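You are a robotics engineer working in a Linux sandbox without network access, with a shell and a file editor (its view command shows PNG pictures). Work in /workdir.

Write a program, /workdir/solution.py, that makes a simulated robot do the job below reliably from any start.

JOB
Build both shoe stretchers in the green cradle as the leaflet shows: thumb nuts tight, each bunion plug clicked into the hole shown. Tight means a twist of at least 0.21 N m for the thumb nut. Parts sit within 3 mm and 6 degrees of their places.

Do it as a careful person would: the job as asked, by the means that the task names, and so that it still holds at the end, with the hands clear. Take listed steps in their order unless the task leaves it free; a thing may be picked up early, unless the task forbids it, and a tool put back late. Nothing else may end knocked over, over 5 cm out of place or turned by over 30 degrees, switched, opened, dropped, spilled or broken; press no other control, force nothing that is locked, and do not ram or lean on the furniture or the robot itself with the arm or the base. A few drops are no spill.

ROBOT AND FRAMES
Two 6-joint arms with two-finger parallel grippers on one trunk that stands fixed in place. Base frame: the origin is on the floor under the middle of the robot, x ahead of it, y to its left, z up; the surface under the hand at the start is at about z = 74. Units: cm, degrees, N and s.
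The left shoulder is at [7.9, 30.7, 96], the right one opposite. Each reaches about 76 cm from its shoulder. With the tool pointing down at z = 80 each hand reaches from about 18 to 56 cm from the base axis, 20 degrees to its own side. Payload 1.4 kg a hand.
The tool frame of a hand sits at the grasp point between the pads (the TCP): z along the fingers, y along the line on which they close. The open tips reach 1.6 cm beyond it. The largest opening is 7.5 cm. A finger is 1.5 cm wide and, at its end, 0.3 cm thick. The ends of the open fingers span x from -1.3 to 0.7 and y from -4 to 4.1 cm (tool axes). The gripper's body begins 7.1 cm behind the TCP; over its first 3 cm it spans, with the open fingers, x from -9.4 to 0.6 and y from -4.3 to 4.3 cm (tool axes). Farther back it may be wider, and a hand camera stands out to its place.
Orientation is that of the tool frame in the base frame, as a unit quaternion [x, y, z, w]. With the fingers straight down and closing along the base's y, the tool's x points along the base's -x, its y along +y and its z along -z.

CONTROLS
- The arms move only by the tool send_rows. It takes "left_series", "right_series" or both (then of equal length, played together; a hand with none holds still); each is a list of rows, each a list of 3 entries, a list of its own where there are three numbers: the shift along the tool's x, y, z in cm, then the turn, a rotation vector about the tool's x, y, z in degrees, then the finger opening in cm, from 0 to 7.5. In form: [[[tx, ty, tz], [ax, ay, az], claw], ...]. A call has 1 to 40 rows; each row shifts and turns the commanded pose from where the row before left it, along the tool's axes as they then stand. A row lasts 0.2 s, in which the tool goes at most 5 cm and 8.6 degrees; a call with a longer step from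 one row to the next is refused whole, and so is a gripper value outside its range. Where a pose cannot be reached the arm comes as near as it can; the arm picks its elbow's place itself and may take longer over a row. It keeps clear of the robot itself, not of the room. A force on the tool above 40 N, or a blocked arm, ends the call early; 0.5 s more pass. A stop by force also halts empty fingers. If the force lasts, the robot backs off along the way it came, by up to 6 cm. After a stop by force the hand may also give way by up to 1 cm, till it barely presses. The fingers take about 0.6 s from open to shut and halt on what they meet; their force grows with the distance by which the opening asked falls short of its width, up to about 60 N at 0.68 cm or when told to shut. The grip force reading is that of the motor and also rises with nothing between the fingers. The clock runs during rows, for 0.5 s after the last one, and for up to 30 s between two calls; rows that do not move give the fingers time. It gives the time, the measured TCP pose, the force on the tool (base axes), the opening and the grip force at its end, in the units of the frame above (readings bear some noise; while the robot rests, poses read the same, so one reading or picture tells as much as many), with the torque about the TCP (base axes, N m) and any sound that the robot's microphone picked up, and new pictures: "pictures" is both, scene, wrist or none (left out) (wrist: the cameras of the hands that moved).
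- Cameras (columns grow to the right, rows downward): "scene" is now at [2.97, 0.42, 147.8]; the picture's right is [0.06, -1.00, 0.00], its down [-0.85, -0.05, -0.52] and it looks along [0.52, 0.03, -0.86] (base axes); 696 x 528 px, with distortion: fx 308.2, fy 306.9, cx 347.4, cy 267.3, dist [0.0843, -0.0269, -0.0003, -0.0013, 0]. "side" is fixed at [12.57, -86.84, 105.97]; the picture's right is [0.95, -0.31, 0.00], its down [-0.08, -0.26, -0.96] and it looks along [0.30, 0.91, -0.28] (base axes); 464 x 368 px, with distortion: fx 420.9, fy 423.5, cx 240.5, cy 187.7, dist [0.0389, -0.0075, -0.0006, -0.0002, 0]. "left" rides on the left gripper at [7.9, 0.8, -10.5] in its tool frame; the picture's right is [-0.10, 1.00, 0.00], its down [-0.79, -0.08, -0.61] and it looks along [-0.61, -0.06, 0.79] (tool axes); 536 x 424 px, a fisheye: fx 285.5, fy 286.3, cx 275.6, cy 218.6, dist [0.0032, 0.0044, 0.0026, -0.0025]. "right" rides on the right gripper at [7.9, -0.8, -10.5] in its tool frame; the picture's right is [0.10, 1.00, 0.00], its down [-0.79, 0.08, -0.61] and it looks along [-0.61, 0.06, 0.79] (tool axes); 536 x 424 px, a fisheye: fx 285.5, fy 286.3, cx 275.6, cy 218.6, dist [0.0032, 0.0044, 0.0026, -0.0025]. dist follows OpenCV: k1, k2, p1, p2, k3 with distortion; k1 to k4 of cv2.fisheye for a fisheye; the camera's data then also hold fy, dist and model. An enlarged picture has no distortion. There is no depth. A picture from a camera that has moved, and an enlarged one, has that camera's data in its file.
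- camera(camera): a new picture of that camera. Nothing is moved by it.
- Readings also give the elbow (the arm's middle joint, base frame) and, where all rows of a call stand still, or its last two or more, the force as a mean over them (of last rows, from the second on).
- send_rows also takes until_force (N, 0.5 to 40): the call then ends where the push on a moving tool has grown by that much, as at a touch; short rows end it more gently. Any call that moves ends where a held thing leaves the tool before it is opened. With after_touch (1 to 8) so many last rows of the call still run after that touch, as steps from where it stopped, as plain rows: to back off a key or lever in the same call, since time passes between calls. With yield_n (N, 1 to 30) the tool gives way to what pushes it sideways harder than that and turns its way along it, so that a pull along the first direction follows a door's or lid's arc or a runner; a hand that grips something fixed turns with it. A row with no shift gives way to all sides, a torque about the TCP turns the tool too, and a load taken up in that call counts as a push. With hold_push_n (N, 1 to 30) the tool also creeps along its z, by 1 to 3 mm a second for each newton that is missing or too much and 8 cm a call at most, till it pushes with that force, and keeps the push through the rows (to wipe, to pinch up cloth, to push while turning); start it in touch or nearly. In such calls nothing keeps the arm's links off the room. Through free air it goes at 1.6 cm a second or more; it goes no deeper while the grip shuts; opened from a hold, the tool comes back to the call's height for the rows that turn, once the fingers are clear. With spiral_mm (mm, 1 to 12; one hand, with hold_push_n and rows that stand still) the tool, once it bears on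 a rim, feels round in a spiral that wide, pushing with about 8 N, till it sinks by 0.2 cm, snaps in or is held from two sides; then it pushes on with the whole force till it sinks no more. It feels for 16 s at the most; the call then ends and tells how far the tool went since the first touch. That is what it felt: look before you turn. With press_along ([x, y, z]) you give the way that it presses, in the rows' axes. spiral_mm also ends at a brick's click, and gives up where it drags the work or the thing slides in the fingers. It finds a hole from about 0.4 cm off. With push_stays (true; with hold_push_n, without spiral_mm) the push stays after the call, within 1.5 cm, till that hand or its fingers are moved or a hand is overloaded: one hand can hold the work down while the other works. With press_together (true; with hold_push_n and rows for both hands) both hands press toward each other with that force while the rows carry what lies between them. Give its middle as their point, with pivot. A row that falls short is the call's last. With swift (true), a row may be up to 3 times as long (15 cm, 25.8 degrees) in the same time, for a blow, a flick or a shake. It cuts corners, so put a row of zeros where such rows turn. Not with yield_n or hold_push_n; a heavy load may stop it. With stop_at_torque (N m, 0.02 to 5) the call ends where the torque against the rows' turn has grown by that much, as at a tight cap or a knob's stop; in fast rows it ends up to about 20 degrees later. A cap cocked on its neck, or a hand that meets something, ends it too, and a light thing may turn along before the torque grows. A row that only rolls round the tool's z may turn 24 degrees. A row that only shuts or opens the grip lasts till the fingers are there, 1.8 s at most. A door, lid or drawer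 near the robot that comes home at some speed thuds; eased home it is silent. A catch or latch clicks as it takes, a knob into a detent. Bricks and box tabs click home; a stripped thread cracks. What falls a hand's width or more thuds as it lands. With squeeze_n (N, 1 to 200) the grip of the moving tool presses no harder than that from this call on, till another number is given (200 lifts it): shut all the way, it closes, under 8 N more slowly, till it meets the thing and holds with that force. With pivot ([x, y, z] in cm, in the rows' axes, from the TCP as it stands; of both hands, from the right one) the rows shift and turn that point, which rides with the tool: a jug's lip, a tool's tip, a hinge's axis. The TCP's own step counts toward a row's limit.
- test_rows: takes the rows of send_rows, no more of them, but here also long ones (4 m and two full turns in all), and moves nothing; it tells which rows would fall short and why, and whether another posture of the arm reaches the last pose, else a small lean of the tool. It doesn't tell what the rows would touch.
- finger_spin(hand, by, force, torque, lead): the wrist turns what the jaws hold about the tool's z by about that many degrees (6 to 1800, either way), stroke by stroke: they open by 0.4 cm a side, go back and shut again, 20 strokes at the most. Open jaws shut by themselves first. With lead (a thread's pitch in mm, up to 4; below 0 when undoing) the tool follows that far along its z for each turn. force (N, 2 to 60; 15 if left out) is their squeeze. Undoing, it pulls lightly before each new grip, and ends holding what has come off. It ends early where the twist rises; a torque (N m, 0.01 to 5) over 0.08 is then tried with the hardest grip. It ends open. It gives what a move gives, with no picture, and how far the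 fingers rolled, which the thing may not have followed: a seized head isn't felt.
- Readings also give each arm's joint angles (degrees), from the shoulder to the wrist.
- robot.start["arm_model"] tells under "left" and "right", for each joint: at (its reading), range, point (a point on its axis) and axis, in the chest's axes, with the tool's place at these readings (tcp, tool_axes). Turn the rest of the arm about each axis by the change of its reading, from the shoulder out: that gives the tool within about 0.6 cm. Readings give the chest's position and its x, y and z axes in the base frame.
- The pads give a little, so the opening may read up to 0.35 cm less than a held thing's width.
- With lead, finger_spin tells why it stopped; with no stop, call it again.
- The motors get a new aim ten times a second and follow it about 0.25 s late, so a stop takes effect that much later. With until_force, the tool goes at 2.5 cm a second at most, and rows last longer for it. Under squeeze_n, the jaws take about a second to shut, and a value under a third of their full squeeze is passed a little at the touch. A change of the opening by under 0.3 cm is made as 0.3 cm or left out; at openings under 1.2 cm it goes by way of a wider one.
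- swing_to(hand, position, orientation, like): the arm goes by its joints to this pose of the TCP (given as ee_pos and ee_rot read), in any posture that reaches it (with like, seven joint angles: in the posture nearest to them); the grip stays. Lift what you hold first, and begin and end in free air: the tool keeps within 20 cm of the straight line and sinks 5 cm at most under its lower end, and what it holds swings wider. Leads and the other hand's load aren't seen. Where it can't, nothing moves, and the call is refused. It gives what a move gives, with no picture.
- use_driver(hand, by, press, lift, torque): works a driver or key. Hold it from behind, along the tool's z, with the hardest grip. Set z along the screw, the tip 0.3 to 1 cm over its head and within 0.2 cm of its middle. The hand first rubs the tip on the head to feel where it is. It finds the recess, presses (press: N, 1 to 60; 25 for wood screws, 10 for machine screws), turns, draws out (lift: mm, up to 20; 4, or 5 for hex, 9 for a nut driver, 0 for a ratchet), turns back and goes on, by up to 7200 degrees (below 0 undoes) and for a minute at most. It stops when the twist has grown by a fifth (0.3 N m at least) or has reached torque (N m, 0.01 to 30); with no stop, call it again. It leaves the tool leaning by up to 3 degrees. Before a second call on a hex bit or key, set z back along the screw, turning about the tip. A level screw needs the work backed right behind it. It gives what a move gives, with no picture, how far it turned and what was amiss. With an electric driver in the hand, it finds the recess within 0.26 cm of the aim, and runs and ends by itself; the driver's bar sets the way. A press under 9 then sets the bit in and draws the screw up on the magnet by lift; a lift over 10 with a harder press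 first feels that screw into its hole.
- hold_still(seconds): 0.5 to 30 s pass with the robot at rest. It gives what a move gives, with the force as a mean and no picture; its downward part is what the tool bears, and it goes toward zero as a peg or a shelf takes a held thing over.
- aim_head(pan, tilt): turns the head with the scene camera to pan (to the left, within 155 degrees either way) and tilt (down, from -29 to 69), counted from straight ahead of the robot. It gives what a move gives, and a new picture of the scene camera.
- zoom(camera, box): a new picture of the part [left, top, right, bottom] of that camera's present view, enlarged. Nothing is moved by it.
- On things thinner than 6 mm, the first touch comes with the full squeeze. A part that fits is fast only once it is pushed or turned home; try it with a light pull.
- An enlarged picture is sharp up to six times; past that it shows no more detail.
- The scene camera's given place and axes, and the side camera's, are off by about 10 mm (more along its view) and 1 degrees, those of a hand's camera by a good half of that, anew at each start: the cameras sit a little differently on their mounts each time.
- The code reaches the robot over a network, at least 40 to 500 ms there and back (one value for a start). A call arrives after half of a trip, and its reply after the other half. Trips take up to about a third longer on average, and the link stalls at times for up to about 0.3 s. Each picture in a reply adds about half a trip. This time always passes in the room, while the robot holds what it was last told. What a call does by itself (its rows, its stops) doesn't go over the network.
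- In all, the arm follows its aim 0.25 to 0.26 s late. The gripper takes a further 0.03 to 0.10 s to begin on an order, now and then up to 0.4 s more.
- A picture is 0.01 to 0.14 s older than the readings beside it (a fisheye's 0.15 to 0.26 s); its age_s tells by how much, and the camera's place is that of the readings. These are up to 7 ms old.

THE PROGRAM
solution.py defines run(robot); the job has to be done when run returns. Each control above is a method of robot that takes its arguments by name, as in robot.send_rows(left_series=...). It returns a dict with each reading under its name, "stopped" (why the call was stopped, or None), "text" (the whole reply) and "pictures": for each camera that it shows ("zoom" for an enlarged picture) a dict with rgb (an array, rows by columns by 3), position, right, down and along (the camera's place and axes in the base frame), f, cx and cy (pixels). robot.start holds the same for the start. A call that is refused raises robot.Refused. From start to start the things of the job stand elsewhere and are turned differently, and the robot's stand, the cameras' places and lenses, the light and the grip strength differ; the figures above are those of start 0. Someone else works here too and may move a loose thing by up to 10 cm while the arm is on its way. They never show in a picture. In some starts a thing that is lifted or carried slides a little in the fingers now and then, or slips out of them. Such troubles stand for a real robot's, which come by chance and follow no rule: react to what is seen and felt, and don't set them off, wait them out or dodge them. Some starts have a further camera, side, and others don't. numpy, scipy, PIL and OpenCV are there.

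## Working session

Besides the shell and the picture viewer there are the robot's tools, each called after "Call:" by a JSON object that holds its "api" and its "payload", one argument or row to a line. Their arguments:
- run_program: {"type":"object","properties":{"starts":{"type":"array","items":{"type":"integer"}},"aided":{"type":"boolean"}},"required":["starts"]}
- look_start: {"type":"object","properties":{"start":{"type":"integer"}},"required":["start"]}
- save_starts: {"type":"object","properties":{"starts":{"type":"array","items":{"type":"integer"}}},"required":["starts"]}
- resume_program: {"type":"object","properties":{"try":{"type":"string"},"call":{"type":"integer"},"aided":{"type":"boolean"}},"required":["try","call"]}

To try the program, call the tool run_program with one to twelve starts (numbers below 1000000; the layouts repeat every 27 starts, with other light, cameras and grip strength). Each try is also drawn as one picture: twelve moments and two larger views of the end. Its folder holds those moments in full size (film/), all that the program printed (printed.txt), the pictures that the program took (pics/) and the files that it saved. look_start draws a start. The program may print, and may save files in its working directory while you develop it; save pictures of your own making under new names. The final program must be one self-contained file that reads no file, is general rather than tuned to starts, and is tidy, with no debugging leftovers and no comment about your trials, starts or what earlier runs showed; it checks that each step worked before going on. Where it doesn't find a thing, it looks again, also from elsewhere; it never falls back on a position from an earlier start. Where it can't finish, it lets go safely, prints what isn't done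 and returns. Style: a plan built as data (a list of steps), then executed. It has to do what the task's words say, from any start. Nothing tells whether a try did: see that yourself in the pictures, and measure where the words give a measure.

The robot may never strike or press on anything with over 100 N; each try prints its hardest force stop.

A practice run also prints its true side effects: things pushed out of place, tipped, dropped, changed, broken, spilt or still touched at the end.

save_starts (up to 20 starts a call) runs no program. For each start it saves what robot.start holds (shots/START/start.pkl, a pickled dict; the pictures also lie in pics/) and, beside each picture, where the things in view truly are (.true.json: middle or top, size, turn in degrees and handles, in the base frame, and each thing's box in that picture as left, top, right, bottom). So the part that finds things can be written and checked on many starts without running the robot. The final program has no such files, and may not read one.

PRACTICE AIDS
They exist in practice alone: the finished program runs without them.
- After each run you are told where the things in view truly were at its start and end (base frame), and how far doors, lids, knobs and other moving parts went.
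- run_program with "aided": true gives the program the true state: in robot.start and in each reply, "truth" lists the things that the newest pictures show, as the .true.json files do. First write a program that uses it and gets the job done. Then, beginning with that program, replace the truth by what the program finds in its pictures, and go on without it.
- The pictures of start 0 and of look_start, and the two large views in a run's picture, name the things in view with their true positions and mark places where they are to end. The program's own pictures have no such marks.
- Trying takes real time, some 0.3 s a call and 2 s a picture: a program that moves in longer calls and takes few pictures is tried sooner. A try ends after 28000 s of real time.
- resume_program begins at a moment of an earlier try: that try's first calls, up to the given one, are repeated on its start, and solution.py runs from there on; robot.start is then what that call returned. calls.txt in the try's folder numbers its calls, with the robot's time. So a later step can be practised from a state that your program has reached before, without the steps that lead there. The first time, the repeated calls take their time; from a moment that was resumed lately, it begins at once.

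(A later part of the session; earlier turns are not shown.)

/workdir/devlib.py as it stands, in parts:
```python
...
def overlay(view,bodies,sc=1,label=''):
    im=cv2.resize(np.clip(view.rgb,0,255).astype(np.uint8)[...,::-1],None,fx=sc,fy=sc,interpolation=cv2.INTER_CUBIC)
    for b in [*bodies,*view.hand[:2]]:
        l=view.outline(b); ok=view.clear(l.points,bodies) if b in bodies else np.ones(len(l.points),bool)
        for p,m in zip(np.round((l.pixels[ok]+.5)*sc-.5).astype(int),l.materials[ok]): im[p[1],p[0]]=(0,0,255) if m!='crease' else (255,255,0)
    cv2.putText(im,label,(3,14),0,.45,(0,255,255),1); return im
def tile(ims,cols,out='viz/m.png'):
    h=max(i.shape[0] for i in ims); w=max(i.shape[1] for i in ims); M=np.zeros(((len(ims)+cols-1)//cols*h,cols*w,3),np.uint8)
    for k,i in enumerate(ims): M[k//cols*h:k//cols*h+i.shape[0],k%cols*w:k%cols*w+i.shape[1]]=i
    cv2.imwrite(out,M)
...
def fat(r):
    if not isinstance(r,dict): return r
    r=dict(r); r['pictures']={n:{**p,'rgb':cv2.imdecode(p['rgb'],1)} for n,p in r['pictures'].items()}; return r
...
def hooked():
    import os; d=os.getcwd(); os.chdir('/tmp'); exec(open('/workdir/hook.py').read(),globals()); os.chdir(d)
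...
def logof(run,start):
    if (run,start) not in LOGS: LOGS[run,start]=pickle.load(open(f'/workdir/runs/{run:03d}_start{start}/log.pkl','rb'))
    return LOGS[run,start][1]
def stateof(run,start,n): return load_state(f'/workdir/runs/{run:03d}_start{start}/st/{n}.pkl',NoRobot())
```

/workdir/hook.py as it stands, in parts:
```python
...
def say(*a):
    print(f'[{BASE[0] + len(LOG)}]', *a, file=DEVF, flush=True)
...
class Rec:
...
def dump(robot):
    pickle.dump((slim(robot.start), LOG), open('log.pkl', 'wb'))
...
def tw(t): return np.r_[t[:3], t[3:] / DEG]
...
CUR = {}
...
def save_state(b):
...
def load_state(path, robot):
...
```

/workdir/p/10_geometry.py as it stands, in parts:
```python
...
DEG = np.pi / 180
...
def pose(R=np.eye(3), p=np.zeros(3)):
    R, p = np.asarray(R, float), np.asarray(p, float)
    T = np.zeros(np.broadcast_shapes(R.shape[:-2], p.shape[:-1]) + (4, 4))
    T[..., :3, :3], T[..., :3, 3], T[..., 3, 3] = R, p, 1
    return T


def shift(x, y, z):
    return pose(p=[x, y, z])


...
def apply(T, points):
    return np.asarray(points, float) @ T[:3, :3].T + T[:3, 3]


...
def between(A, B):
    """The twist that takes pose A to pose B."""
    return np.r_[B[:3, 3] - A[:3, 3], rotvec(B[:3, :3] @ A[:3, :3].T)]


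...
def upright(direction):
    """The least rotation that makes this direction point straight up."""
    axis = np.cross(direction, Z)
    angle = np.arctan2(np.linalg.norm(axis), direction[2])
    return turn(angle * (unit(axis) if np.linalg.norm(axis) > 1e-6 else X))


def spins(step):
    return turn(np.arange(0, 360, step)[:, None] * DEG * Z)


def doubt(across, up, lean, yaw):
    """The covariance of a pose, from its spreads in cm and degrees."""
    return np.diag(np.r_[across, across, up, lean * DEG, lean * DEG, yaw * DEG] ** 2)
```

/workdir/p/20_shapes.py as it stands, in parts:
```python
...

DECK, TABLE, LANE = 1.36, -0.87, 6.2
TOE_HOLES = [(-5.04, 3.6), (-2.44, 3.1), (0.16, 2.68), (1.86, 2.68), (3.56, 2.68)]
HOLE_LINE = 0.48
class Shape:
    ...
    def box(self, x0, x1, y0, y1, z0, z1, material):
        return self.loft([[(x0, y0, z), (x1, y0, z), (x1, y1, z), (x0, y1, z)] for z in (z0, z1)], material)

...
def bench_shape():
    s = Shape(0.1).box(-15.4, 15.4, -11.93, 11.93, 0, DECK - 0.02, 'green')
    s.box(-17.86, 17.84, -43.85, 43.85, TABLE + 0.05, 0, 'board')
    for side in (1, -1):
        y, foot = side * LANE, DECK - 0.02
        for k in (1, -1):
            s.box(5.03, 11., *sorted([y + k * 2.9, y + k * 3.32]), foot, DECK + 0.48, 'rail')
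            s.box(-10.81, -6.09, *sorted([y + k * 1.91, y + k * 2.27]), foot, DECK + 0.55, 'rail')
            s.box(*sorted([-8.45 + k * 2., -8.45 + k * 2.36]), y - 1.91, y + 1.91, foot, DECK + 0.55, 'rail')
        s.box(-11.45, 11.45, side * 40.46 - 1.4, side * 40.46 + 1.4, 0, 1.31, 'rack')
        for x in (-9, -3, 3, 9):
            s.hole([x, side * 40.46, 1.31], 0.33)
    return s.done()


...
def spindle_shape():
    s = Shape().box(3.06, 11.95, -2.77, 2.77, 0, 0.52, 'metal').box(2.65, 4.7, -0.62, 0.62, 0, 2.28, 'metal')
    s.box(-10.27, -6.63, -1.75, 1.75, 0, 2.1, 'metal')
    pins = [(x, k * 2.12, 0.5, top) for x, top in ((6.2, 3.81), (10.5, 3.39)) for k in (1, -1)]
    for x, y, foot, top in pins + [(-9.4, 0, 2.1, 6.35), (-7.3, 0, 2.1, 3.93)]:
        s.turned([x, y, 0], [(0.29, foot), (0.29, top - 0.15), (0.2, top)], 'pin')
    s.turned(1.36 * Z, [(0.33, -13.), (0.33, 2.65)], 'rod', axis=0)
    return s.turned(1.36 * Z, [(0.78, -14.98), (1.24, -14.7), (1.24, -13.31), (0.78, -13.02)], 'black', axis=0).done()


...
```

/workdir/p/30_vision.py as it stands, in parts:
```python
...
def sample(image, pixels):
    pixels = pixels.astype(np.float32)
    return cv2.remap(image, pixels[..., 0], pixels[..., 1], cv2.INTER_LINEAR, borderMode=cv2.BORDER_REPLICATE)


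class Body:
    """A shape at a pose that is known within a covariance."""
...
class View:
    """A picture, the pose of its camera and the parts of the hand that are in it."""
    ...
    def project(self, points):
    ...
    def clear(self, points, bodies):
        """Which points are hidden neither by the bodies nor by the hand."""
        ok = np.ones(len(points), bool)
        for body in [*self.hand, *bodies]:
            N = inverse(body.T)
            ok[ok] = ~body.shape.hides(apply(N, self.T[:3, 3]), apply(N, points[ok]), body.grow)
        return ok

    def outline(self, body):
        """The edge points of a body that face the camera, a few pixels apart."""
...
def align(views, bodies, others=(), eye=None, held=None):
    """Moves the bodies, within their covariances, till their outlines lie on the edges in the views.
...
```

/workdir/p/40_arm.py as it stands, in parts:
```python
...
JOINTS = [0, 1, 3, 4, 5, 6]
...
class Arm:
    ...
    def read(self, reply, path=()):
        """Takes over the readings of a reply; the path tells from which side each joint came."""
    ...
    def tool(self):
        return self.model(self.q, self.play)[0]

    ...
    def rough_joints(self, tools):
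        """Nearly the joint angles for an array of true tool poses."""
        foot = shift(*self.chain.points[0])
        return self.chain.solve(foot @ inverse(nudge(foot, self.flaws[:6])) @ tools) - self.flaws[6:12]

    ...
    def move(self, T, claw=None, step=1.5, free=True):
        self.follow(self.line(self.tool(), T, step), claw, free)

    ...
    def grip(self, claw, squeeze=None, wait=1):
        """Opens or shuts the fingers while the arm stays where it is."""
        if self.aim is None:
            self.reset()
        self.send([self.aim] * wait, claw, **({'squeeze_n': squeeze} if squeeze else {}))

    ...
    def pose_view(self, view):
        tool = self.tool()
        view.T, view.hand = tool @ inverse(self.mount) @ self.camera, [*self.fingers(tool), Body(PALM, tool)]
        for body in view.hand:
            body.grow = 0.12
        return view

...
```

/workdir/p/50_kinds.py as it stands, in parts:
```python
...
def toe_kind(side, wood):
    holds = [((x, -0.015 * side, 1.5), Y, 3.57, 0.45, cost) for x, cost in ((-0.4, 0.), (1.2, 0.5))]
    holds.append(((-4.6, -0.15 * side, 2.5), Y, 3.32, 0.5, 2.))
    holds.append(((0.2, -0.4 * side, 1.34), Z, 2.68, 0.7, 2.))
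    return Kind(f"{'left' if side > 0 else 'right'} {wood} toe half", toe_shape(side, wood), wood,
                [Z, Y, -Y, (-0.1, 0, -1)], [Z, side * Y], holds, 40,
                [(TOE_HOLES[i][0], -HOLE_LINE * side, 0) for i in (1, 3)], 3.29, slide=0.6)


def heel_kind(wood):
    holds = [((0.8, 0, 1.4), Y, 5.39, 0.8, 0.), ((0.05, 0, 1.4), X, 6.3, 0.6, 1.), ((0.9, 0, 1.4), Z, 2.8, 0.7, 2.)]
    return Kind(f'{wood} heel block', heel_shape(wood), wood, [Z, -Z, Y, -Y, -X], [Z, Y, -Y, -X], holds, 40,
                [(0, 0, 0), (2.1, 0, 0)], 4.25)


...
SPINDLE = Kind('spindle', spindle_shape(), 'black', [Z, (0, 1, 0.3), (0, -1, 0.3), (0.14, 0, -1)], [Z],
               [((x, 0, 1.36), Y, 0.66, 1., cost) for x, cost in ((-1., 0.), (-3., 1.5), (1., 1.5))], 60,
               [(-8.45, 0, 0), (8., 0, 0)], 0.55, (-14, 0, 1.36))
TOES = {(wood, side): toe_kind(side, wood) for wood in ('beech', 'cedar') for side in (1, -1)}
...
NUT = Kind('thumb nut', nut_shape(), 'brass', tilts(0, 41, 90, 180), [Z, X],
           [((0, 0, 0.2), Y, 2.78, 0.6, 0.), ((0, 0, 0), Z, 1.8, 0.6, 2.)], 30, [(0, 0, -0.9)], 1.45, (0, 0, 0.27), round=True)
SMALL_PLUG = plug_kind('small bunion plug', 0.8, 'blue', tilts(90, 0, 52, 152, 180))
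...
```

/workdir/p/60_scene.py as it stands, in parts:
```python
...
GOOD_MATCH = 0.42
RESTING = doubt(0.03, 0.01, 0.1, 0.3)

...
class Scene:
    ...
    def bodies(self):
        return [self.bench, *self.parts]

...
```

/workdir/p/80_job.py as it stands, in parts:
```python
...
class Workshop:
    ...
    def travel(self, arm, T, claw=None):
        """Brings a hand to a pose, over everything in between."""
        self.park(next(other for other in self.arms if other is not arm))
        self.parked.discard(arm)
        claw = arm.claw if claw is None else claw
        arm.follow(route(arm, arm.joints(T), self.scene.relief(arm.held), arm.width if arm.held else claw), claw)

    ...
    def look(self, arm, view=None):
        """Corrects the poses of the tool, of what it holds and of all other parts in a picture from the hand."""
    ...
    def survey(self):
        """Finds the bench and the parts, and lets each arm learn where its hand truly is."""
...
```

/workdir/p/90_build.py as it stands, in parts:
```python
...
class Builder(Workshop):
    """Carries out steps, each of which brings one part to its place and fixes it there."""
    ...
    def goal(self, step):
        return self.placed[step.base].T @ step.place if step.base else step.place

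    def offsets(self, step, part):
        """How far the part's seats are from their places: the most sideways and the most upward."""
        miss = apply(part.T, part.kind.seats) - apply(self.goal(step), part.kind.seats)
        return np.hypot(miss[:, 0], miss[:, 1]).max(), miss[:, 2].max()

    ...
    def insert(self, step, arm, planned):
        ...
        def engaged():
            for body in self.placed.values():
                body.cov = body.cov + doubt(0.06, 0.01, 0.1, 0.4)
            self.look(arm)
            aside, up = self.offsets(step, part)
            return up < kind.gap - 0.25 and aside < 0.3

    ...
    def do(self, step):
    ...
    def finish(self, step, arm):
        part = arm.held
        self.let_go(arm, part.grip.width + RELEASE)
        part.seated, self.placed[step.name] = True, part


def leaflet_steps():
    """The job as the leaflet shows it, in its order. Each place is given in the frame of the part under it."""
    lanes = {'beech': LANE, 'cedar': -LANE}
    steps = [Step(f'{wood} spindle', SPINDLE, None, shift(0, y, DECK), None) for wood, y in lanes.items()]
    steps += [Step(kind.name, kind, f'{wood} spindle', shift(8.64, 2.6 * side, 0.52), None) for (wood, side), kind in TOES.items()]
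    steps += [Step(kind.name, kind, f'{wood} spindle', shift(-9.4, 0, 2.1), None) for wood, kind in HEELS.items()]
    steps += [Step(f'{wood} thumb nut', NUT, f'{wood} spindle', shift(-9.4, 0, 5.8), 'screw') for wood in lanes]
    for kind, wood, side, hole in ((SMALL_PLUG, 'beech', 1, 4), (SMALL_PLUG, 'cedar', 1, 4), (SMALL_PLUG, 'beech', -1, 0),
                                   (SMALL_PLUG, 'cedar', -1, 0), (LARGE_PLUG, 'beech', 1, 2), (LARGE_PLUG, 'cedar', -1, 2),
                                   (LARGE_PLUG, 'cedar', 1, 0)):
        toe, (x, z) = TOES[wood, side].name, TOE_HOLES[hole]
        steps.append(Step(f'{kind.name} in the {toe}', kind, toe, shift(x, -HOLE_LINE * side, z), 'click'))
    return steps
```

```bash
cd /workdir && cat > t10.py <<'EOF'
exec(open('devlib.py').read()); hooked()
steps={s.name:s for s in leaflet_steps()}; ims=[]
for start,n,name in ((3,391,'beech heel block'),(3,421,'cedar heel block')):
    b=stateof(19,start,n); r=fat(logof(19,start)[n-1][2]); side=list(r['pictures'])[0]; arm=b.arms[side=='right']
    v=arm.pose_view(View(r['pictures'][side]))
    p=b.placed[name]; goal=b.goal(steps[name]); p.T=shift(0,0,.1)@goal
    p.cov=doubt(.1,.001,.01,1)
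    for q in b.scene.parts:
        if q is not p: q.cov=None
    align([v],[b.scene.bench,*b.scene.parts],[],Body(None,v.T,doubt(.2,.2,.5,.5)))
    im=overlay(v,b.scene.bodies(),4); c=(v.project(p.middle)*4).astype(int)
    im=np.pad(im,((300,300),(300,300),(0,0))); ims.append(im[c[1]-120:c[1]+620,c[0]:c[0]+600])
tile(ims,2)
EOF
python3 t10.py; grep -hA1 SINK runs/01[69]_start*/dev.txt | grep -o "miss.*" | tr '\n' ' '
```

```text
miss [-0.    0.06  0.48 -0.13  0.21  0.43] miss [ 0.14 -0.13  0.84 -0.54  0.3   0.08] miss [-0.04  0.06  0.17  0.98 -0.29  0.33] miss [-0.06 -0.08  0.15 -0.22 -0.59 -0.04] miss [-0.07  0.03  2.65  0.19  0.64  0.17] miss [ 0.05 -0.    3.01 -0.72  0.77  0.25] miss [ 0.35  0.17  3.16 -1.16  0.6   0.92] miss [ 0.01  0.01  2.45 -0.4   0.23 -0.19] miss [-0.11  0.07  0.23 -0.34  0.96 -0.03] miss [-0.11  0.05  0.16 -0.05  0.41  0.12] miss [-0.05 -0.11  0.19  0.09  0.66  0.3 ] miss [-0.09  0.04  2.76 -0.33  1.03 -0.37] miss [-0.19 -0.02  3.24  0.18  0.69 -0.04] miss [ 0.   -0.02  2.52  0.38  0.52 -0.01] miss [-0.04 -0.    2.69 -0.66  0.32  0.08] miss [-0.06 -0.05  2.99 -0.68  0.08 -0.07] miss [ 0.14 -0.02  4.22  0.52 -0.3  -0.84] miss [ 0.12 -0.04  4.35 -0.77  0.84 -2.09] miss [-0.16  0.1   3.34  0.08  1.7  -1.21] miss [-0.1   0.    3.49 -0.02  0.45 -0.28] miss [-0.04  0.06  0.05  0.3   0.76  0.22] miss [-0.11 -0.04  0.08  0.09  0.13  0.06] miss [-0.19  0.23  3.22 -0.57  1.08 -0.14] miss [-0.04  0.06  2.47  0.48  0.93  0.37] miss [-0.1  -0.06  2.54 -0.64  1.1   0.69] miss [-0.03 -0.01  2.43  0.81  1.71 -0.01] miss [-0.23 -0.1   3.23  0.57  1.55  0.37] miss [-0.02 -0.06  2.37 -0.7   0.59  0.29] miss [ 0.28 -0.15  4.33  0.74 -0.06  0.23] miss [ 0.08 -0.04  4.47  0.42  0.46 -0.77] miss [ 0.21 -0.07  4.56  0.89  0.42  1.91] miss [ 0.21 -0.02  4.61 -0.23  1.11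 -2.11] miss [ 0.32 -0.1   4.65  0.01  0.19 -0.55] miss [0.35 0.1  4.7  1.66 0.72 0.97] miss [ 0.25 -0.09  4.68 -0.12  0.38 -0.67] miss [-0.06  0.16  3.14  0.77  1.21  0.34] miss [-0.04 -0.05  3.17 -1.67 -0.45 -0.67] 
```

View /workdir/viz/m.png

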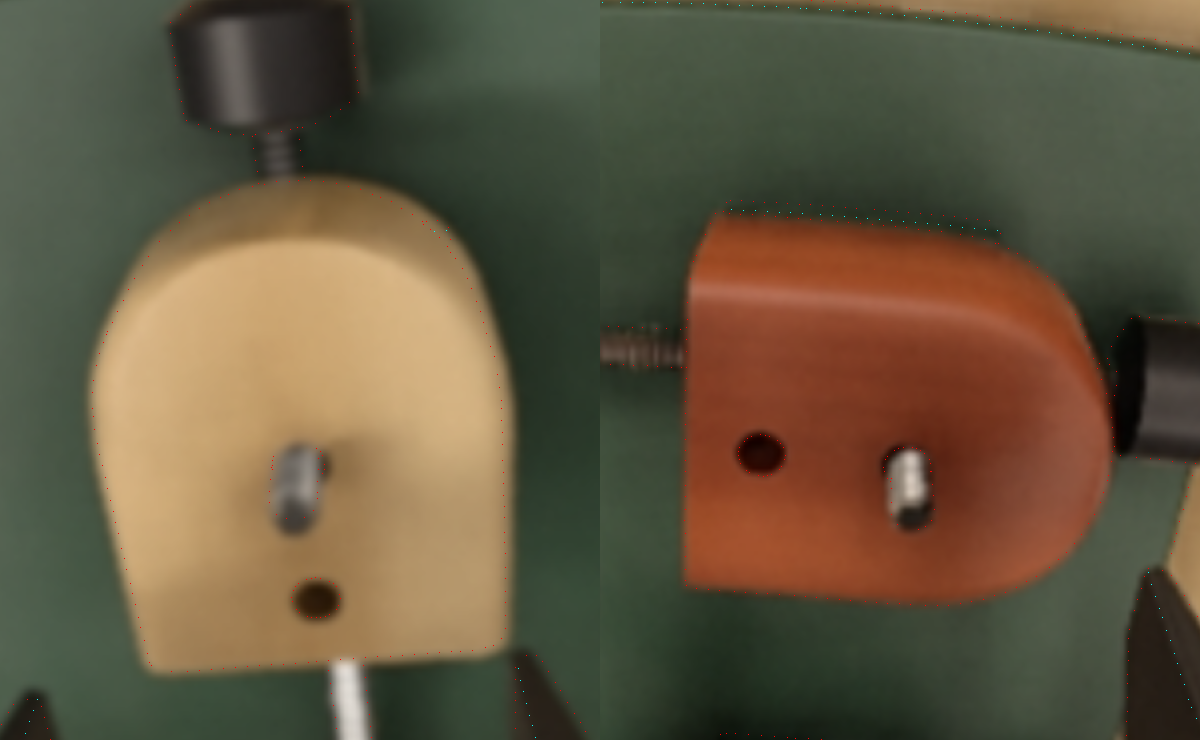

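```bash
cd /workdir && cat > t11.py <<'EOF'
exec(open('devlib.py').read()); hooked()
steps={s.name:s for s in leaflet_steps()}; ims=[]
for start,n,name in ((3,391,'beech heel block'),(0,299,'beech heel block'),(3,421,'cedar heel block')):
    b=stateof(19,start,n); r=fat(logof(19,start)[n-1][2]); side=list(r['pictures'])[0]; arm=b.arms[side=='right']
    v=arm.pose_view(View(r['pictures'][side])); v.rgb=r['pictures'][side]['rgb'].astype(np.float32)
    p=b.placed[name]; goal=b.goal(steps[name]); p.T=shift(0,0,.1)@goal
    p.cov=doubt(.1,.001,.01,1)
    for q in b.scene.parts:
        if q is not p: q.cov=None
    align([v],[b.scene.bench,*b.scene.parts],[],Body(None,v.T,doubt(.2,.2,.5,.5)))
    print(start,side,name)
    for body,mat in ((p,name[:5]),(b.scene.bench,'green'),(b.placed[name[:5]+' spindle'],'black'),(b.placed['left beech toe half'],'beech')):
        l=v.outline(body); ok=v.clear(l.points,b.scene.bodies())&(l.materials==mat)
        if ok.sum()<5: continue
        rays=l.pixels[ok,None]+np.arange(-6,7)[:,None]*l.normals[ok,None]
        P=np.median(sample(v.rgb,rays)[...,0],0); print('  ',mat,ok.sum(),P.round().astype(int),np.diff(P).round().astype(int))
EOF
python3 t11.py
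```

```text
3 left beech heel block
   beech 127 [175 174 172 171 169 163 151 129  96  70  57  57  57] [ -1  -2  -1  -2  -7 -11 -22 -33 -26 -12   0   0]
   green 258 [ 83  82  80  75  73  87 109 124 135 142 147 151 154] [ 0 -2 -5 -2 14 22 15 10  7  5  4  3]
   black 47 [40 37 36 36 38 44 52 63 67 61 55 55 59] [-3 -2  0  2  6  8 11  4 -6 -6  1  4]
   beech 50 [199 200 200 200 196 181 147 109  87  82  81  80  79] [  1   0   0  -4 -15 -33 -38 -22  -5  -1  -1  -1]
0 left beech heel block
   beech 122 [210 211 210 206 201 189 160 109  70  62  60  61  61] [  1  -1  -4  -4 -12 -29 -51 -39  -8  -2   0   0]
   green 224 [ 85  85  84  82  73  78 106 133 144 148 152 155 159] [ 0  0 -3 -8  5 28 27 11  3  5  3  3]
   black 45 [42 40 38 36 36 42 56 68 64 55 54 55 56] [ -2  -2  -2   0   6  14  12  -4 -10   0   1   0]
   beech 55 [130 130 129 130 129 123  99  65  48  45  48  49  64] [ -1  -1   1  -1  -7 -23 -34 -17  -3   3   1  16]
3 right cedar heel block
   cedar 118 [143 141 139 137 131 116  89  65  54  52  51  51  52] [ -2  -2  -2  -6 -15 -28 -23 -12  -2  -1   0   1]
   green 190 [ 77  80  82  71  75  95 130 147 151 154 158 161 164] [  3   1 -10   4  20  35  17   4   3   4   3   3]
   black 33 [39 37 37 35 33 42 66 80 77 73 75 75 76] [-2  0 -2 -2 10 24 15 -4 -3  2  0  1]
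   beech 21 [165 203 210 209 208 204 184 160 186 202 207 202 194] [ 38   7  -1  -1  -3 -21 -24  26  17   4  -4  -8]
```

```bash
cd /workdir && python3 - <<'EOF'
exec(open('devlib.py').read())
L=logof(19,3)
for n in list(range(262,272))+list(range(316,326))+list(range(384,392)):
    name,k,r=L[n-1]
    if name=='send_rows': print(n,len(k['left_series']),np.array(r['left_joint angles'])[JOINTS],r['left_ee_pos'],r['left_ft_force'],r['left_wrist_torque'],r['left_gripper_width'])
EOF
```

```text
263 4 [ 27.5  19.  112.7  45.3  93.1  26.8] [32.31, 15.06, 84.85] [0.4, -0.7, -1.4] [0.03, 0.06, -0.05] 5.35
264 4 [ 27.5  19.4 112.7  45.2  93.5  27.1] [32.34, 15.14, 84.64] [-3.1, 1.5, -0.4] [-0.04, 0.0, 0.02] 5.35
265 4 [ 27.4  19.4 112.6  45.   92.9  24.9] [32.39, 15.17, 84.67] [0.3, 0.0, -0.7] [-0.02, 0.02, -0.04] 5.35
266 4 [ 27.5  19.5 112.6  45.6  93.2  25.7] [32.18, 15.24, 84.69] [-3.1, 3.0, -0.6] [-0.01, 0.02, -0.04] 5.35
267 4 [ 27.5  19.4 112.6  45.   93.3  26.1] [32.44, 15.1, 84.67] [-0.9, 1.7, -0.6] [0.0, 0.01, -0.03] 5.35
268 4 [ 27.5  19.4 112.6  45.4  93.3  26.8] [32.29, 15.14, 84.67] [-0.5, 0.9, 0.2] [0.03, 0.03, -0.09] 5.35
269 9 [ 27.5  20.8 111.9  45.6  93.2  26.9] [32.34, 15.08, 84.27] [-2.5, 1.7, 6.9] [0.04, 0.03, -0.02] 5.35
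271 5 [ 27.5  19.  110.4  48.8  93.3  26.8] [32.31, 15.15, 85.81] [-1.1, 0.4, -3.0] [0.0, -0.03, 0.0] 5.35
316 4 [ 26.7  18.6 114.4  42.7  92.1  26. ] [32.47, 15.23, 84.39] [-1.2, -0.4, 1.5] [-0.03, 0.07, -0.01] 5.35
317 4 [ 26.7  18.7 114.4  43.5  92.1  27.4] [32.15, 15.28, 84.33] [-1.1, 0.1, 2.2] [0.03, 0.03, 0.03] 5.35
318 4 [ 26.8  18.8 114.4  43.4  92.1  27.3] [32.15, 15.26, 84.31] [-1.8, 1.5, 2.1] [-0.09, 0.03, 0.02] 5.35
319 4 [ 26.7  18.8 114.4  43.4  92.3  27.2] [32.2, 15.32, 84.28] [-3.7, 0.7, 0.8] [0.03, -0.04, 0.03] 5.35
320 4 [ 27.3  18.5 114.4  42.6  92.3  26.6] [32.41, 14.88, 84.44] [-0.9, 1.3, -2.0] [-0.02, 0.02, -0.08] 5.35
321 4 [ 27.3  18.3 114.4  42.2  92.3  25.1] [32.58, 14.95, 84.47] [1.7, -1.1, -0.6] [0.02, 0.05, 0.03] 5.35
322 4 [ 27.3  18.3 114.4  42.9  92.8  26.1] [32.4, 15.09, 84.5] [0.5, -0.1, -1.1] [-0.06, 0.01, 0.07] 5.35
324 10 [ 27.2  19.8 113.2  43.9  92.7  25.8] [32.41, 15.15, 84.24] [-2.6, 1.9, 10.4] [0.02, 0.14, 0.04] 5.35
384 4 [ 26.9  18.5 114.9  42.6  92.9  24.9] [32.29, 15.51, 84.29] [-1.6, -0.4, 3.6] [-0.08, 0.04, -0.09] 5.35
385 4 [ 26.8  18.4 115.   42.5  92.5  25.7] [32.31, 15.38, 84.25] [-0.9, 0.5, 2.7] [-0.03, 0.04, -0.08] 5.35
386 9 [ 26.9  21.1 115.4  40.7  93.1  26.4] [32.26, 15.49, 82.72] [-0.7, -0.7, 2.6] [0.0, 0.14, -0.04] 5.35
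388 8 [ 27.5  23.4 119.1  33.2  92.9  26.4] [32.13, 15.15, 80.08] [0.5, 1.3, 8.4] [0.14, 0.28, 0.09] 5.35
389 3 [ 27.5  23.7 119.4  30.6  93.2  26.4] [32.89, 14.83, 79.79] [0.4, -0.3, 3.4] [-0.03, 0.08, 0.08] 5.98
390 5 [ 27.1  17.6 115.1  39.   93.4  26.1] [33.73, 14.74, 84.55] [-0.5, -0.6, -1.8] [0.01, -0.06, 0.01] 5.95
```

```bash
cd /workdir && cat > t12.py <<'EOF'
exec(open('devlib.py').read()); hooked()
steps={s.name:s for s in leaflet_steps()}
for start,ns in ((0,(83,124,159,200,227,252,299,323)),(3,(53,81,129,153,188,245,391,421))):
  for n in ns:
    b=stateof(19,start,n); r=fat(logof(19,start)[n-1][2]); side=list(r['pictures'])[0]; arm=b.arms[side=='right']
    was=[round(apply(p.T,(-9.4,0,0))[2]-DECK,2) for p in b.placed.values() if p.kind is SPINDLE]
    v=arm.pose_view(View(r['pictures'][side]))
    nom={}
    for name,p in b.placed.items():
        s=steps[name]; G=nom[s.base]@s.place if s.base else s.place
        nom[name]=p.T=pose(upright(p.T[:3,2])@p.T[:3,:3],(*p.T[:2,3],G[2,3]))
    for k in range(2):
        for q in b.scene.parts: q.cov=doubt(.1,.3,0.01,.5) if q.seated else None
        align([v],[b.scene.bench,*b.scene.parts],[],Body(None,v.T,doubt(.2,.2,.5,.5)))
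    print(start,n,side[0],np.array(was),' '.join(f"{p.T[2,3]-nom[name][2,3]:5.2f}" if p.shown>40 else '  -  ' for name,p in b.placed.items()))
EOF
python3 t12.py
```

```text
0 83 l [0.05]  0.04
0 124 r [0.03 0.03]  0.11  0.05
0 159 l [ 0.01 -0.02]  0.14  0.12  0.14
0 200 l [0.16 0.05]  0.14  0.15  0.19  0.17
0 227 r [0.15 0.04]  0.09  0.11  0.12  0.05  0.14
0 252 r [0.14 0.03]   -   -0.01  0.05 -0.02  0.08  0.03
0 299 l [-0.19 -0.05] -0.07 -0.02  0.16  0.14   -     -    0.12
0 323 r [-0.05  0.02]  0.00  0.02  0.07  0.03  0.13  0.02  0.06  0.15
3 53 l [0.11]  0.04
3 81 r [ 0.09 -0.03]  0.09  0.02
3 129 l [0.01 0.05]  0.03  0.09  0.14
3 153 l [0.01 0.06]  0.15  0.10  0.12  0.15
3 188 r [0.04 0.09]  0.07  0.09  0.11  0.06  0.15
3 245 r [0.05 0.11]   -    0.14  0.16  0.07  0.19  0.16
3 391 l [-0.45 -0.08] -0.09 -0.04  0.17  0.16   -     -    0.14
3 421 r [-0.37  0.05] -0.03  0.06  0.10  0.01  0.14  0.04  0.05  0.11
```

```bash
cd /workdir && python3 - <<'EOF'
s=open('p/20_shapes.py').read()
s=s.replace("DECK, TABLE, LANE = 1.36, -0.87, 6.2","DECK, TABLE, LANE = 1.4, -0.87, 6.2")
s=s.replace("[(-5.04, 3.6), (-2.44, 3.1), (0.16, 2.68), (1.86, 2.68), (3.56, 2.68)]","[(-5.04, 3.6), (-2.44, 3.1), (0.16, 2.68), (1.86, 2.68), (3.56, 2.68)]")
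s=s.replace("0, DECK - 0.02, 'green')","0, DECK - 0.03, 'green')").replace("side * LANE, DECK - 0.02","side * LANE, DECK - 0.03")
s=s.replace("0, 0.52, 'metal').box(2.65, 4.7, -0.62, 0.62, 0, 2.28,","0, 0.6, 'metal').box(2.65, 4.7, -0.62, 0.62, 0, 2.3,")
s=s.replace("-1.75, 1.75, 0, 2.1, 'metal')","-1.75, 1.75, 0, 2.2, 'metal')")
s=s.replace("k * 2.12, 0.5, top) for x, top in ((6.2, 3.81), (10.5, 3.39))","k * 2.12, 0.6, top) for x, top in ((6.2, 3.8), (10.5, 3.4))")
s=s.replace("[(-9.4, 0, 2.1, 6.35), (-7.3, 0, 2.1, 3.93)]","[(-9.4, 0, 2.2, 6.4), (-7.3, 0, 2.2, 4.)]")
s=s.replace("1.36 * Z","1.4 * Z")
open('p/20_shapes.py','w').write(s)
s=open('p/50_kinds.py').read()
s=s.replace("3.29, slide","3.2, slide").replace("(2.1, 0, 0)], 4.25)","(2.1, 0, 0)], 4.2)").replace("(x, 0, 1.36)","(x, 0, 1.4)").replace("(-14, 0, 1.36)","(-14, 0, 1.4)").replace("[(0, 0, -0.9)], 1.45,","[(0, 0, -0.9)], 1.4,")
open('p/50_kinds.py','w').write(s)
s=open('p/60_scene.py').read()
s=s.replace("RESTING = doubt(0.03, 0.01, 0.1, 0.3)","RESTING = doubt(0.03, 0, 0, 0.3)")
open('p/60_scene.py','w').write(s)
s=open('p/90_build.py').read()
s=s.replace("2.6 * side, 0.52)","2.6 * side, 0.6)").replace("shift(-9.4, 0, 2.1)","shift(-9.4, 0, 2.2)").replace("shift(-9.4, 0, 5.8)","shift(-9.4, 0, 5.9)")
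s=s.replace("doubt(0.06, 0.01, 0.1, 0.4)","doubt(0.05, 0, 0, 0.3)")
s=s.replace("""        part.seated, self.placed[step.name] = True, part
""","""        part.T = pose(upright(part.T[:3, 2]) @ part.T[:3, :3], (*part.T[:2, 3], self.goal(step)[2, 3]))
        part.cov, part.seated, self.placed[step.name] = doubt(0.05, 0, 0, 0.5), True, part
""")
open('p/90_build.py','w').write(s)
EOF
cat > e8.py <<'EOF'
def spin(arm, **k):
    r = arm.robot.finger_spin(hand=arm.name, **k); b = arm.tool(); arm.read(r); arm.aim = None; arm.claw = arm.width
    say('SPIN', k, tw(between(b, arm.tool())), 'width', arm.width, 'q6', arm.q[5] / DEG)
def run(robot):
    robot = Rec(robot)
    try:
        steps = leaflet_steps(); b = Builder(robot, steps); b.survey()
        for step in steps[:8]: b.do(step)
        for step in steps[8:10]:
            b.do(step)
        save_state(b); say('END')
    except Exception:
        say(traceback.format_exc()); print(traceback.format_exc()[-300:])
    dump(robot)
EOF
./mk e8.py
```

```text
(no output)
```

Call:
{"api": "run_program", "payload": {
  "starts": [0]
}}

```text
start 0: the program ran to its end; ended at 559 s after 363 calls; force stops 0; side effects: none; picture: runs/020_start0/film.png
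truly, at the start (base frame, cm): stretcher spindle middle [50.0, 23.0, 78.1], turned 0.0 degrees; left beech toe half middle [58.1, 38.9, 76.7], turned 0.0 degrees; right beech toe half middle [58.1, 31.2, 76.7], turned 0.0 degrees; beech heel block middle [37.1, 31.6, 76.3], turned 113.0 degrees; stretcher spindle middle [50.0, -14.0, 78.1], turned 0.0 degrees; left cedar toe half middle [58.1, -22.1, 76.7], turned 0.0 degrees; right cedar toe half middle [58.1, -29.8, 76.7], turned 0.0 degrees; cedar heel block middle [44.9, -28.2, 76.3], turned 180.0 degrees; thumb nut middle [57.6, 47.8, 75.8], turned -92.0 degrees; thumb nut middle [31.5, -32.1, 75.0], turned -165.0 degrees; small bunion plug middle [70.6, 27.5, 75.1], turned -8.0 degrees; small bunion plug middle [37.9, 46.9, 75.7], turned -17.0 degrees; small bunion plug middle [46.7, -40.8, 74.8], turned -131.0 degrees; small bunion plug middle [35.6, -41.0, 74.8], turned -109.0 degrees; large bunion plug middle [41.3, 41.4, 76.0], turned -60.0 degrees; large bunion plug middle [37.2, -34.3, 76.0], turned 93.0 degrees
truly, at the end (base frame, cm): stretcher spindle middle [48.9, 10.7, 79.5], turned 0.0 degrees; left beech toe half middle [59.1, 13.3, 78.7], turned 0.0 degrees; right beech toe half middle [59.0, 8.2, 78.7], turned 0.0 degrees; beech heel block middle [41.2, 10.7, 79.9], turned 0.0 degrees; stretcher spindle middle [48.9, -1.6, 79.5], turned 0.0 degrees; left cedar toe half middle [59.1, 0.9, 78.7], turned 0.0 degrees; right cedar toe half middle [59.0, -4.2, 78.7], turned 0.0 degrees; cedar heel block middle [41.2, -1.7, 79.9], turned 0.0 degrees; thumb nut middle [41.0, -1.6, 82.8], turned 109.0 degrees; thumb nut middle [41.0, 10.7, 82.8], turned 177.0 degrees; small bunion plug middle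 [70.6, 27.5, 75.1], turned -8.0 degrees; small bunion plug middle [37.9, 46.9, 75.7], turned -17.0 degrees; small bunion plug middle [46.7, -40.8, 74.8], turned -131.0 degrees; small bunion plug middle [35.6, -41.0, 74.8], turned -109.0 degrees; large bunion plug middle [41.3, 41.4, 76.0], turned -60.0 degrees; large bunion plug middle [37.2, -34.3, 76.0], turned 93.0 degrees
```

```bash
cd /workdir && cat > sm <<'EOF'
#!/bin/bash
# short summary of a dev log
grep -hE "settle|SINK|SEEK|PUSH|SPIN|=====|let go|stopped|TEXT|Trouble|SEARCH|Error|pick |examined|REFUSED|NOTE" runs/$1/dev.txt | cut -c1-${2:-140} | awk '/settle/{printf "s%s ", $3; next} {print}'
EOF
chmod +x sm; ./sm 020_start0 | grep -c SINK; sed -n '/===== beech thumb/,$p' runs/020_start0/dev.txt | cut -c1-200 | grep -v "look . corr.*[0-9] $"; ls runs/020_start0/st
```

```text
11
[296] ===== beech thumb nut clock 409.6
[303] examined thumb nut      [-18.87 -36.54   0.19] tilt  13.0 yaw  178.4 m 0.76 n 300
[303] pick thumb nut      [-18.87 -36.54   0.19] tilt  13.0 yaw  178.4 m 0.76 n 300 right final price 4.0 lean 35 30 mid [0.  0.  0.2]
[313]   look r corr [ 0.02 -0.03 -0.06  0.03 -0.07 -0.12] b 0.75/679 held m 0.82/76 vs grasp [ 0.11  0.02  0.09 -0.17  1.09  0.1 ]
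[313] picked width 2.66 vs plan [ 0.15  0.02  0.22 -0.17  1.08  0.1 ]
[315]   look r corr [-0.01  0.14  0.03 -0.01  0.1   0.01] b 0.63/474 held m 0.82/76 vs grasp [ 0.12  0.02  0.09 -0.13  0.96  0.07] miss [-0.32  0.06  3.26 -0.45  0.26  0.  ]
[317]   look r corr [ 0.05 -0.05 -0.03 -0.03  0.05 -0.08] b 0.58/508 held m 0.81/76 vs grasp [ 0.12  0.02  0.09 -0.12  0.86  0.07] miss [ 0.18 -0.28  2.12 -0.31 -0.02 -0.  ]
[323]   settle 6 moves; seats [0.01 0.02 0.35] bend 61
[324]   look r corr [ 0.01  0.04  0.02  0.06 -0.03  0.03] b 0.57/523 held m 0.78/75 vs grasp [ 0.12  0.01  0.09 -0.13  0.79  0.07] miss [0.03 0.05 1.77 0.82 0.6  0.  ]
[324]   settle 0 moves; seats [0.03 0.06 0.38] bend 61
[325]   SINK 1.48 -> None [-0.12 -0.15 -1.09 -0.93  0.53  0.23] [-3.4, -3.9, 0.6]
[326]   look r corr [ 0.03 -0.05 -0.03 -0.11  0.02 -0.1 ] b 0.56/525 held m 0.81/74 vs grasp [ 0.13  0.01  0.09  0.07  0.07 -0.04] miss [-0.07 -0.15  0.64  0.11  0.48  0.  ]
[327]   PUSH 4 -> False [ 0.01  0.01 -0.02 -0.02  0.    0.  ] [0.1, -0.1, 2.1]
[330] let go thumb nut      [-9.34  6.21  7.88] tilt   0.6 yaw  -33.9 m 0.83 n 76 [0.05 0.58]
[330] ===== cedar thumb nut clock 409.6
[337] examined thumb nut      [ 7.08 43.35  0.9 ] tilt   1.2 yaw -101.9 m 0.78 n 268
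[337] pick thumb nut      [ 7.08 43.35  0.9 ] tilt   1.2 yaw -101.9 m 0.78 n 268 left final price 5.1 lean 26 25 mid [0.  0.  0.2]
[347]   look l corr [-0.03 -0.11 -0.03 -0.18  0.01 -0.02] b 0.47/1078 held m 0.83/77 vs grasp [-0.01 -0.02  0.03 -0.07  0.63  0.03]
[347] picked width 2.68 vs plan [ 0.25 -0.02  0.1  -0.07  1.06  0.03]
[349]   look l corr [-0.08  0.05  0.02  0.12 -0.   -0.01] b 0.35/866 held m 0.84/77 vs grasp [ 0.01 -0.02  0.02 -0.08  0.48  0.04] miss [-0.1   0.08  3.2   0.59  0.27  0.  ]
[351]   look l corr [-0.03 -0.07  0.1  -0.13 -0.16 -0.1 ] b 0.30/1025 held m 0.80/77 vs grasp [-0.   -0.02  0.02 -0.04  0.48  0.02] miss [-0.21  0.23  1.77  0.3   0.38  0.  ]
[356]   settle 5 moves; seats [ 0.13 -0.07  0.66] bend 74
[357]   look l corr [-0.06 -0.02 -0.09  0.13  0.04 -0.03] b 0.34/1000 held m 0.82/77 vs grasp [ 0.   -0.02  0.02 -0.07  0.58  0.03] miss [ 0.06 -0.1   1.96 -0.86 -0.23 -0.  ]
[357]   settle 0 moves; seats [ 0.07 -0.11  0.56] bend 74
[358]   SINK 1.66 -> None [-0.01  0.16 -1.37  0.99  0.87  0.43] [-2.7, 1.9, 0.1]
[359]   look l corr [-0.04 -0.01  0.01  0.07 -0.04 -0.07] b 0.34/1001 held m 0.84/76 vs grasp [-0.01 -0.02  0.03 -0.15  0.4   0.07] miss [0.01 0.   0.6  0.03 0.49 0.  ]
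[360]   PUSH 4 -> False [ 0.02 -0.04 -0.01  0.01  0.14 -0.03] [-1.0, 1.1, 3.3]
[363] let go thumb nut      [-9.41 -6.16  7.86] tilt   0.3 yaw   82.3 m 0.71 n 74 [0.05 0.56]
[363] END
123.pkl
163.pkl
20.pkl
211.pkl
238.pkl
270.pkl
296.pkl
330.pkl
363.pkl
52.pkl
91.pkl
```

```bash
cd /workdir && cat > e9.py <<'EOF'
def spin(arm, **k):
    r = arm.robot.finger_spin(hand=arm.name, **k); b = arm.tool(); arm.read(r); arm.aim = None; arm.claw = arm.width
    say('SPIN', k, tw(between(b, arm.tool())), 'width', arm.width, 'q6', arm.q[5] / DEG, 'clock', r['clock'], r[arm.name + '_ft_force'])
    return r
def run(robot):
    robot = Rec(robot)
    try:
        steps = leaflet_steps(); b = load_state('/workdir/runs/020_start0/st/363.pkl', robot)
        for step, arm in zip(steps[8:10], b.arms):
            CUR['step'] = step; nut = b.placed[step.name]; nut.T = shift(0, 0, .6) @ nut.T
            tools = pose(spins(15) @ np.diag([-1., 1, -1]), nut.T[:3, 3] + 1.15 * Z)
            q = arm.rough_joints(tools); k = np.argmin(np.abs(q[:, 5])); T = tools[k]; say('bend', (q[:, 2] - arm.chain.zero[2]) / DEG, q[:, 5] / DEG)
            b.travel(arm, shift(0, 0, 3) @ T, 4.); b.look(arm); arm.move(T, step=.5, free=False); b.look(arm)
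            say('at', tw(between(T, arm.tool())))
            for k in range(4):
                r = spin(arm, by=1800 if k else 360, force=15, torque=.32, lead=1.)
                nut.cov = doubt(.03, .3, 0, 1); b.look(arm); say('nut', b.offsets(step, nut), 'tool', tw(between(T, arm.tool()))[:3])
                if 'twist' in r['text'] or r['stopped']: break
            arm.grip(4.5); arm.move(shift(0, 0, 3) @ arm.tool(), free=False)
        save_state(b); say('END')
    except Exception:
        say(traceback.format_exc()); print(traceback.format_exc()[-300:])
    dump(robot)
EOF
./mk e9.py
```

```text
(no output)
```

Call:
{"api": "resume_program", "payload": {
  "try": "020_start0",
  "call": 363
}}

```text
start 0: the program ran to its end; ended at 645 s after 19 calls; force stops 0; side effects: none; picture: runs/021_start0/film.png
truly, at the start (base frame, cm): stretcher spindle middle [50.0, 23.0, 78.1], turned 0.0 degrees; left beech toe half middle [58.1, 38.9, 76.7], turned 0.0 degrees; right beech toe half middle [58.1, 31.2, 76.7], turned 0.0 degrees; beech heel block middle [37.1, 31.6, 76.3], turned 113.0 degrees; stretcher spindle middle [50.0, -14.0, 78.1], turned 0.0 degrees; left cedar toe half middle [58.1, -22.1, 76.7], turned 0.0 degrees; right cedar toe half middle [58.1, -29.8, 76.7], turned 0.0 degrees; cedar heel block middle [44.9, -28.2, 76.3], turned 180.0 degrees; thumb nut middle [57.6, 47.8, 75.8], turned -92.0 degrees; thumb nut middle [31.5, -32.1, 75.0], turned -165.0 degrees; small bunion plug middle [70.6, 27.5, 75.1], turned -8.0 degrees; small bunion plug middle [37.9, 46.9, 75.7], turned -17.0 degrees; small bunion plug middle [46.7, -40.8, 74.8], turned -131.0 degrees; small bunion plug middle [35.6, -41.0, 74.8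], turned -109.0 degrees; large bunion plug middle [41.3, 41.4, 76.0], turned -60.0 degrees; large bunion plug middle [37.2, -34.3, 76.0], turned 93.0 degrees
truly, at the end (base frame, cm): stretcher spindle middle [48.9, 10.7, 79.5], turned 0.0 degrees; left beech toe half middle [59.1, 13.3, 78.7], turned 0.0 degrees; right beech toe half middle [59.0, 8.2, 78.7], turned 0.0 degrees; beech heel block middle [41.2, 10.6, 79.9], turned 2.0 degrees; stretcher spindle middle [49.0, -1.7, 79.5], turned 0.0 degrees; left cedar toe half middle [59.1, 0.9, 78.7], turned 0.0 degrees; right cedar toe half middle [59.1, -4.2, 78.7], turned 0.0 degrees; cedar heel block middle [41.3, -1.7, 79.9], turned -3.0 degrees; thumb nut middle [41.1, -1.8, 82.8], turned 11.0 degrees; thumb nut middle [41.0, 10.7, 82.8], turned 76.0 degrees; small bunion plug middle [70.6, 27.5, 75.1], turned -8.0 degrees; small bunion plug middle [37.9, 46.9, 75.7], turned -17.0 degrees; small bunion plug middle [46.7, -40.8, 74.8], turned -131.0 degrees; small bunion plug middle [35.6, -41.0, 74.8], turned -109.0 degrees; large bunion plug middle [41.3, 41.4, 76.0], turned -60.0 degrees; large bunion plug middle [37.2, -34.3, 76.0], turned 93.0 degrees
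```

```bash
cd /workdir; cut -c1-420 runs/021_start0/dev.txt
```

```text
[363] bend [70.23 72.54 75.5  78.91 82.52 86.1  89.41 92.26 94.45 95.82 96.3  95.83 94.47 92.29 89.45 86.14 82.56 78.95 75.54 72.57 70.25 68.78 68.26 68.76] [  26.83   40.53   54.45   68.67   83.27   98.29  113.78  129.75  146.14  162.87  179.78 -163.32 -146.58 -130.18 -114.21  -98.7   -83.67  -69.06  -54.83  -40.91  -27.2   -13.66   -0.18   13.29]
[365]   look l corr [ 0.08 -0.01  0.01  0.   -0.07  0.09] b 0.76/547 
[367]   look l corr [ 0.    0.01 -0.   -0.02  0.06  0.02] b 0.77/665 
[367] at [ 0.09 -0.05  0.13 -0.17 -0.32  0.35]
[368] stopped finger_spin the arm has no room for the strokes
[368] TEXT finger_spin fingers rolled: 103.0 | strokes: 5 | stopped: the arm has no room for the strokes
[368] SPIN {'by': 360, 'force': 15, 'torque': 0.32, 'lead': 1.0} [  -0.31   -0.19   -0.72    0.56    1.9  -124.26] width 2.72 q6 -117.52255102322151 clock 594.8 [2.2, -0.9, -0.5]
[369]   look l corr [ 0.13  0.1   0.02 -0.08  0.07  0.07] b 0.68/454 
[369] nut (np.float64(0.010491682602227667), np.float64(0.5674966797564176)) tool [-0.09 -0.14 -0.58]
[372] bend [45.56 42.35 40.52 40.34 41.84 44.78 48.77 53.4  58.29 63.12 67.63 71.57 74.75 77.02 78.24 78.36 77.37 75.32 72.32 68.52 64.12 59.34 54.44 49.72] [  36.94   23.13    9.44   -4.21  -17.89  -31.67  -45.61  -59.79  -74.26  -89.07 -104.28 -119.89 -135.89 -152.22 -168.77  174.59  158.01  141.63  125.56  109.87   94.58   79.69   65.15   50.92]
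[375]   look r corr [-0.04  0.21  0.02  0.29 -0.13  0.15] b 0.77/458 
[377]   look r corr [ 0.03 -0.01 -0.04 -0.04 -0.04  0.01] b 0.76/596 
[377] at [ 0.01 -0.25 -0.17 -0.56 -0.07  0.05]
[378] stopped finger_spin the arm has no room for the strokes
[378] TEXT finger_spin fingers rolled: 103.0 | strokes: 5 | stopped: the arm has no room for the strokes
[378] SPIN {'by': 360, 'force': 15, 'torque': 0.32, 'lead': 1.0} [  -0.04    0.11   -0.45   -1.51   -0.49 -127.68] width 2.75 q6 117.4898386587323 clock 641.4 [4.2, 3.8, -0.9]
[379]   look r corr [ 0.07  0.06  0.   -0.03 -0.26 -0.02] b 0.74/283 
[379] nut (np.float64(0.03861289535631826), np.float64(0.648616857918106)) tool [ 0.04 -0.08 -0.63]
[382] END
```

```bash
cd /workdir && python3 - <<'EOF'
exec(open('devlib.py').read())
L=logof(21,0); print(L[4][2]['text'][:900])
EOF
python3 - <<'EOF'
s=open('/workdir/e9.py').read()
s=s.replace("k = np.argmin(np.abs(q[:, 5]));","k = np.argmin(np.abs(q[:, 5] - arm.side * (100 if arm.side > 0 else 60) * DEG));").replace("; say('bend', (q[:, 2] - arm.chain.zero[2]) / DEG, q[:, 5] / DEG)","")
s=s.replace("by=1800 if k else 360","by=(150, 720, 1800, 1800)[k]").replace("if 'twist' in r['text'] or r['stopped']: break","if 'twist' in r['text'] or (r['stopped'] and k): break")
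open('/workdir/e9.py','w').write(s)
EOF
./mk e9.py
```

```text
clock: 594.8
left_ee_pos: [40.48, 9.13, 83.57]
left_ee_rot: [0.975, 0.221, 0.022, 0.02]
left_ft_force: [2.2, -0.9, -0.5]
left_wrist_torque: [-0.01, 0.03, 0.0]
left_gripper_width: 2.72
left_finger_force: 11.3
left_joint angles: [36.9, 28.1, 0.0, 103.9, 44.7, 90.5, -117.5]
left_elbow: [17.51, 21.29, 119.28]
right_ee_pos: [23.79, -53.88, 98.28]
right_ee_rot: [0.001, 1.0, -0.004, 0.007]
right_ft_force: [0.6, -0.6, 0.4]
right_wrist_torque: [-0.04, 0.0, -0.06]
right_gripper_width: 3.35
right_finger_force: 0.0
right_joint angles: [-47.3, 11.0, 0.0, 91.8, 76.4, 89.6, -47.2]
right_elbow: [10.8, -35.2, 121.9]
chest position: [0.01, -0.02, 95.99]
chest axes: [[1.0, 0.0, 0.0], [0.0, 1.0, 0.0], [0.0, 0.0, 1.0]]
head pan, tilt: [5.1, 56.1]
fingers rolled: 103.0
strokes: 5
stopped: the arm has no room for the strokes
```

Call:
{"api": "resume_program", "payload": {
  "try": "020_start0",
  "call": 363
}}

```text
start 0: the program ran to its end; ended at 660 s after 23 calls; force stops 0; side effects: none; picture: runs/022_start0/film.png
truly, at the start (base frame, cm): stretcher spindle middle [50.0, 23.0, 78.1], turned 0.0 degrees; left beech toe half middle [58.1, 38.9, 76.7], turned 0.0 degrees; right beech toe half middle [58.1, 31.2, 76.7], turned 0.0 degrees; beech heel block middle [37.1, 31.6, 76.3], turned 113.0 degrees; stretcher spindle middle [50.0, -14.0, 78.1], turned 0.0 degrees; left cedar toe half middle [58.1, -22.1, 76.7], turned 0.0 degrees; right cedar toe half middle [58.1, -29.8, 76.7], turned 0.0 degrees; cedar heel block middle [44.9, -28.2, 76.3], turned 180.0 degrees; thumb nut middle [57.6, 47.8, 75.8], turned -92.0 degrees; thumb nut middle [31.5, -32.1, 75.0], turned -165.0 degrees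; small bunion plug middle [70.6, 27.5, 75.1], turned -8.0 degrees; small bunion plug middle [37.9, 46.9, 75.7], turned -17.0 degrees; small bunion plug middle [46.7, -40.8, 74.8], turned -131.0 degrees; small bunion plug middle [35.6, -41.0, 74.8], turned -109.0 degrees; large bunion plug middle [41.3, 41.4, 76.0], turned -60.0 degrees; large bunion plug middle [37.2, -34.3, 76.0], turned 93.0 degrees
truly, at the end (base frame, cm): stretcher spindle middle [48.9, 10.7, 79.5], turned 0.0 degrees; left beech toe half middle [59.1, 13.3, 78.7], turned 0.0 degrees; right beech toe half middle [59.1, 8.2, 78.7], turned 0.0 degrees; beech heel block middle [41.1, 10.6, 79.9], turned 1.0 degrees; stretcher spindle middle [49.0, -1.7, 79.5], turned 0.0 degrees; left cedar toe half middle [59.1, 0.9, 78.7], turned 0.0 degrees; right cedar toe half middle [59.1, -4.2, 78.7], turned 0.0 degrees; cedar heel block middle [41.2, -1.7, 79.9], turned -4.0 degrees; thumb nut middle [41.1, -1.7, 82.8], turned -39.0 degrees; thumb nut middle [41.0, 10.6, 82.7], turned -19.0 degrees; small bunion plug middle [70.6, 27.5, 75.1], turned -8.0 degrees; small bunion plug middle [37.9, 46.9, 75.7], turned -17.0 degrees; small bunion plug middle [46.7, -40.8, 74.8], turned -131.0 degrees; small bunion plug middle [35.6, -41.0, 74.8], turned -109.0 degrees; large bunion plug middle [41.3, 41.4, 76.0], turned -60.0 degrees; large bunion plug middle [37.2, -34.3, 76.0], turned 93.0 degrees
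```

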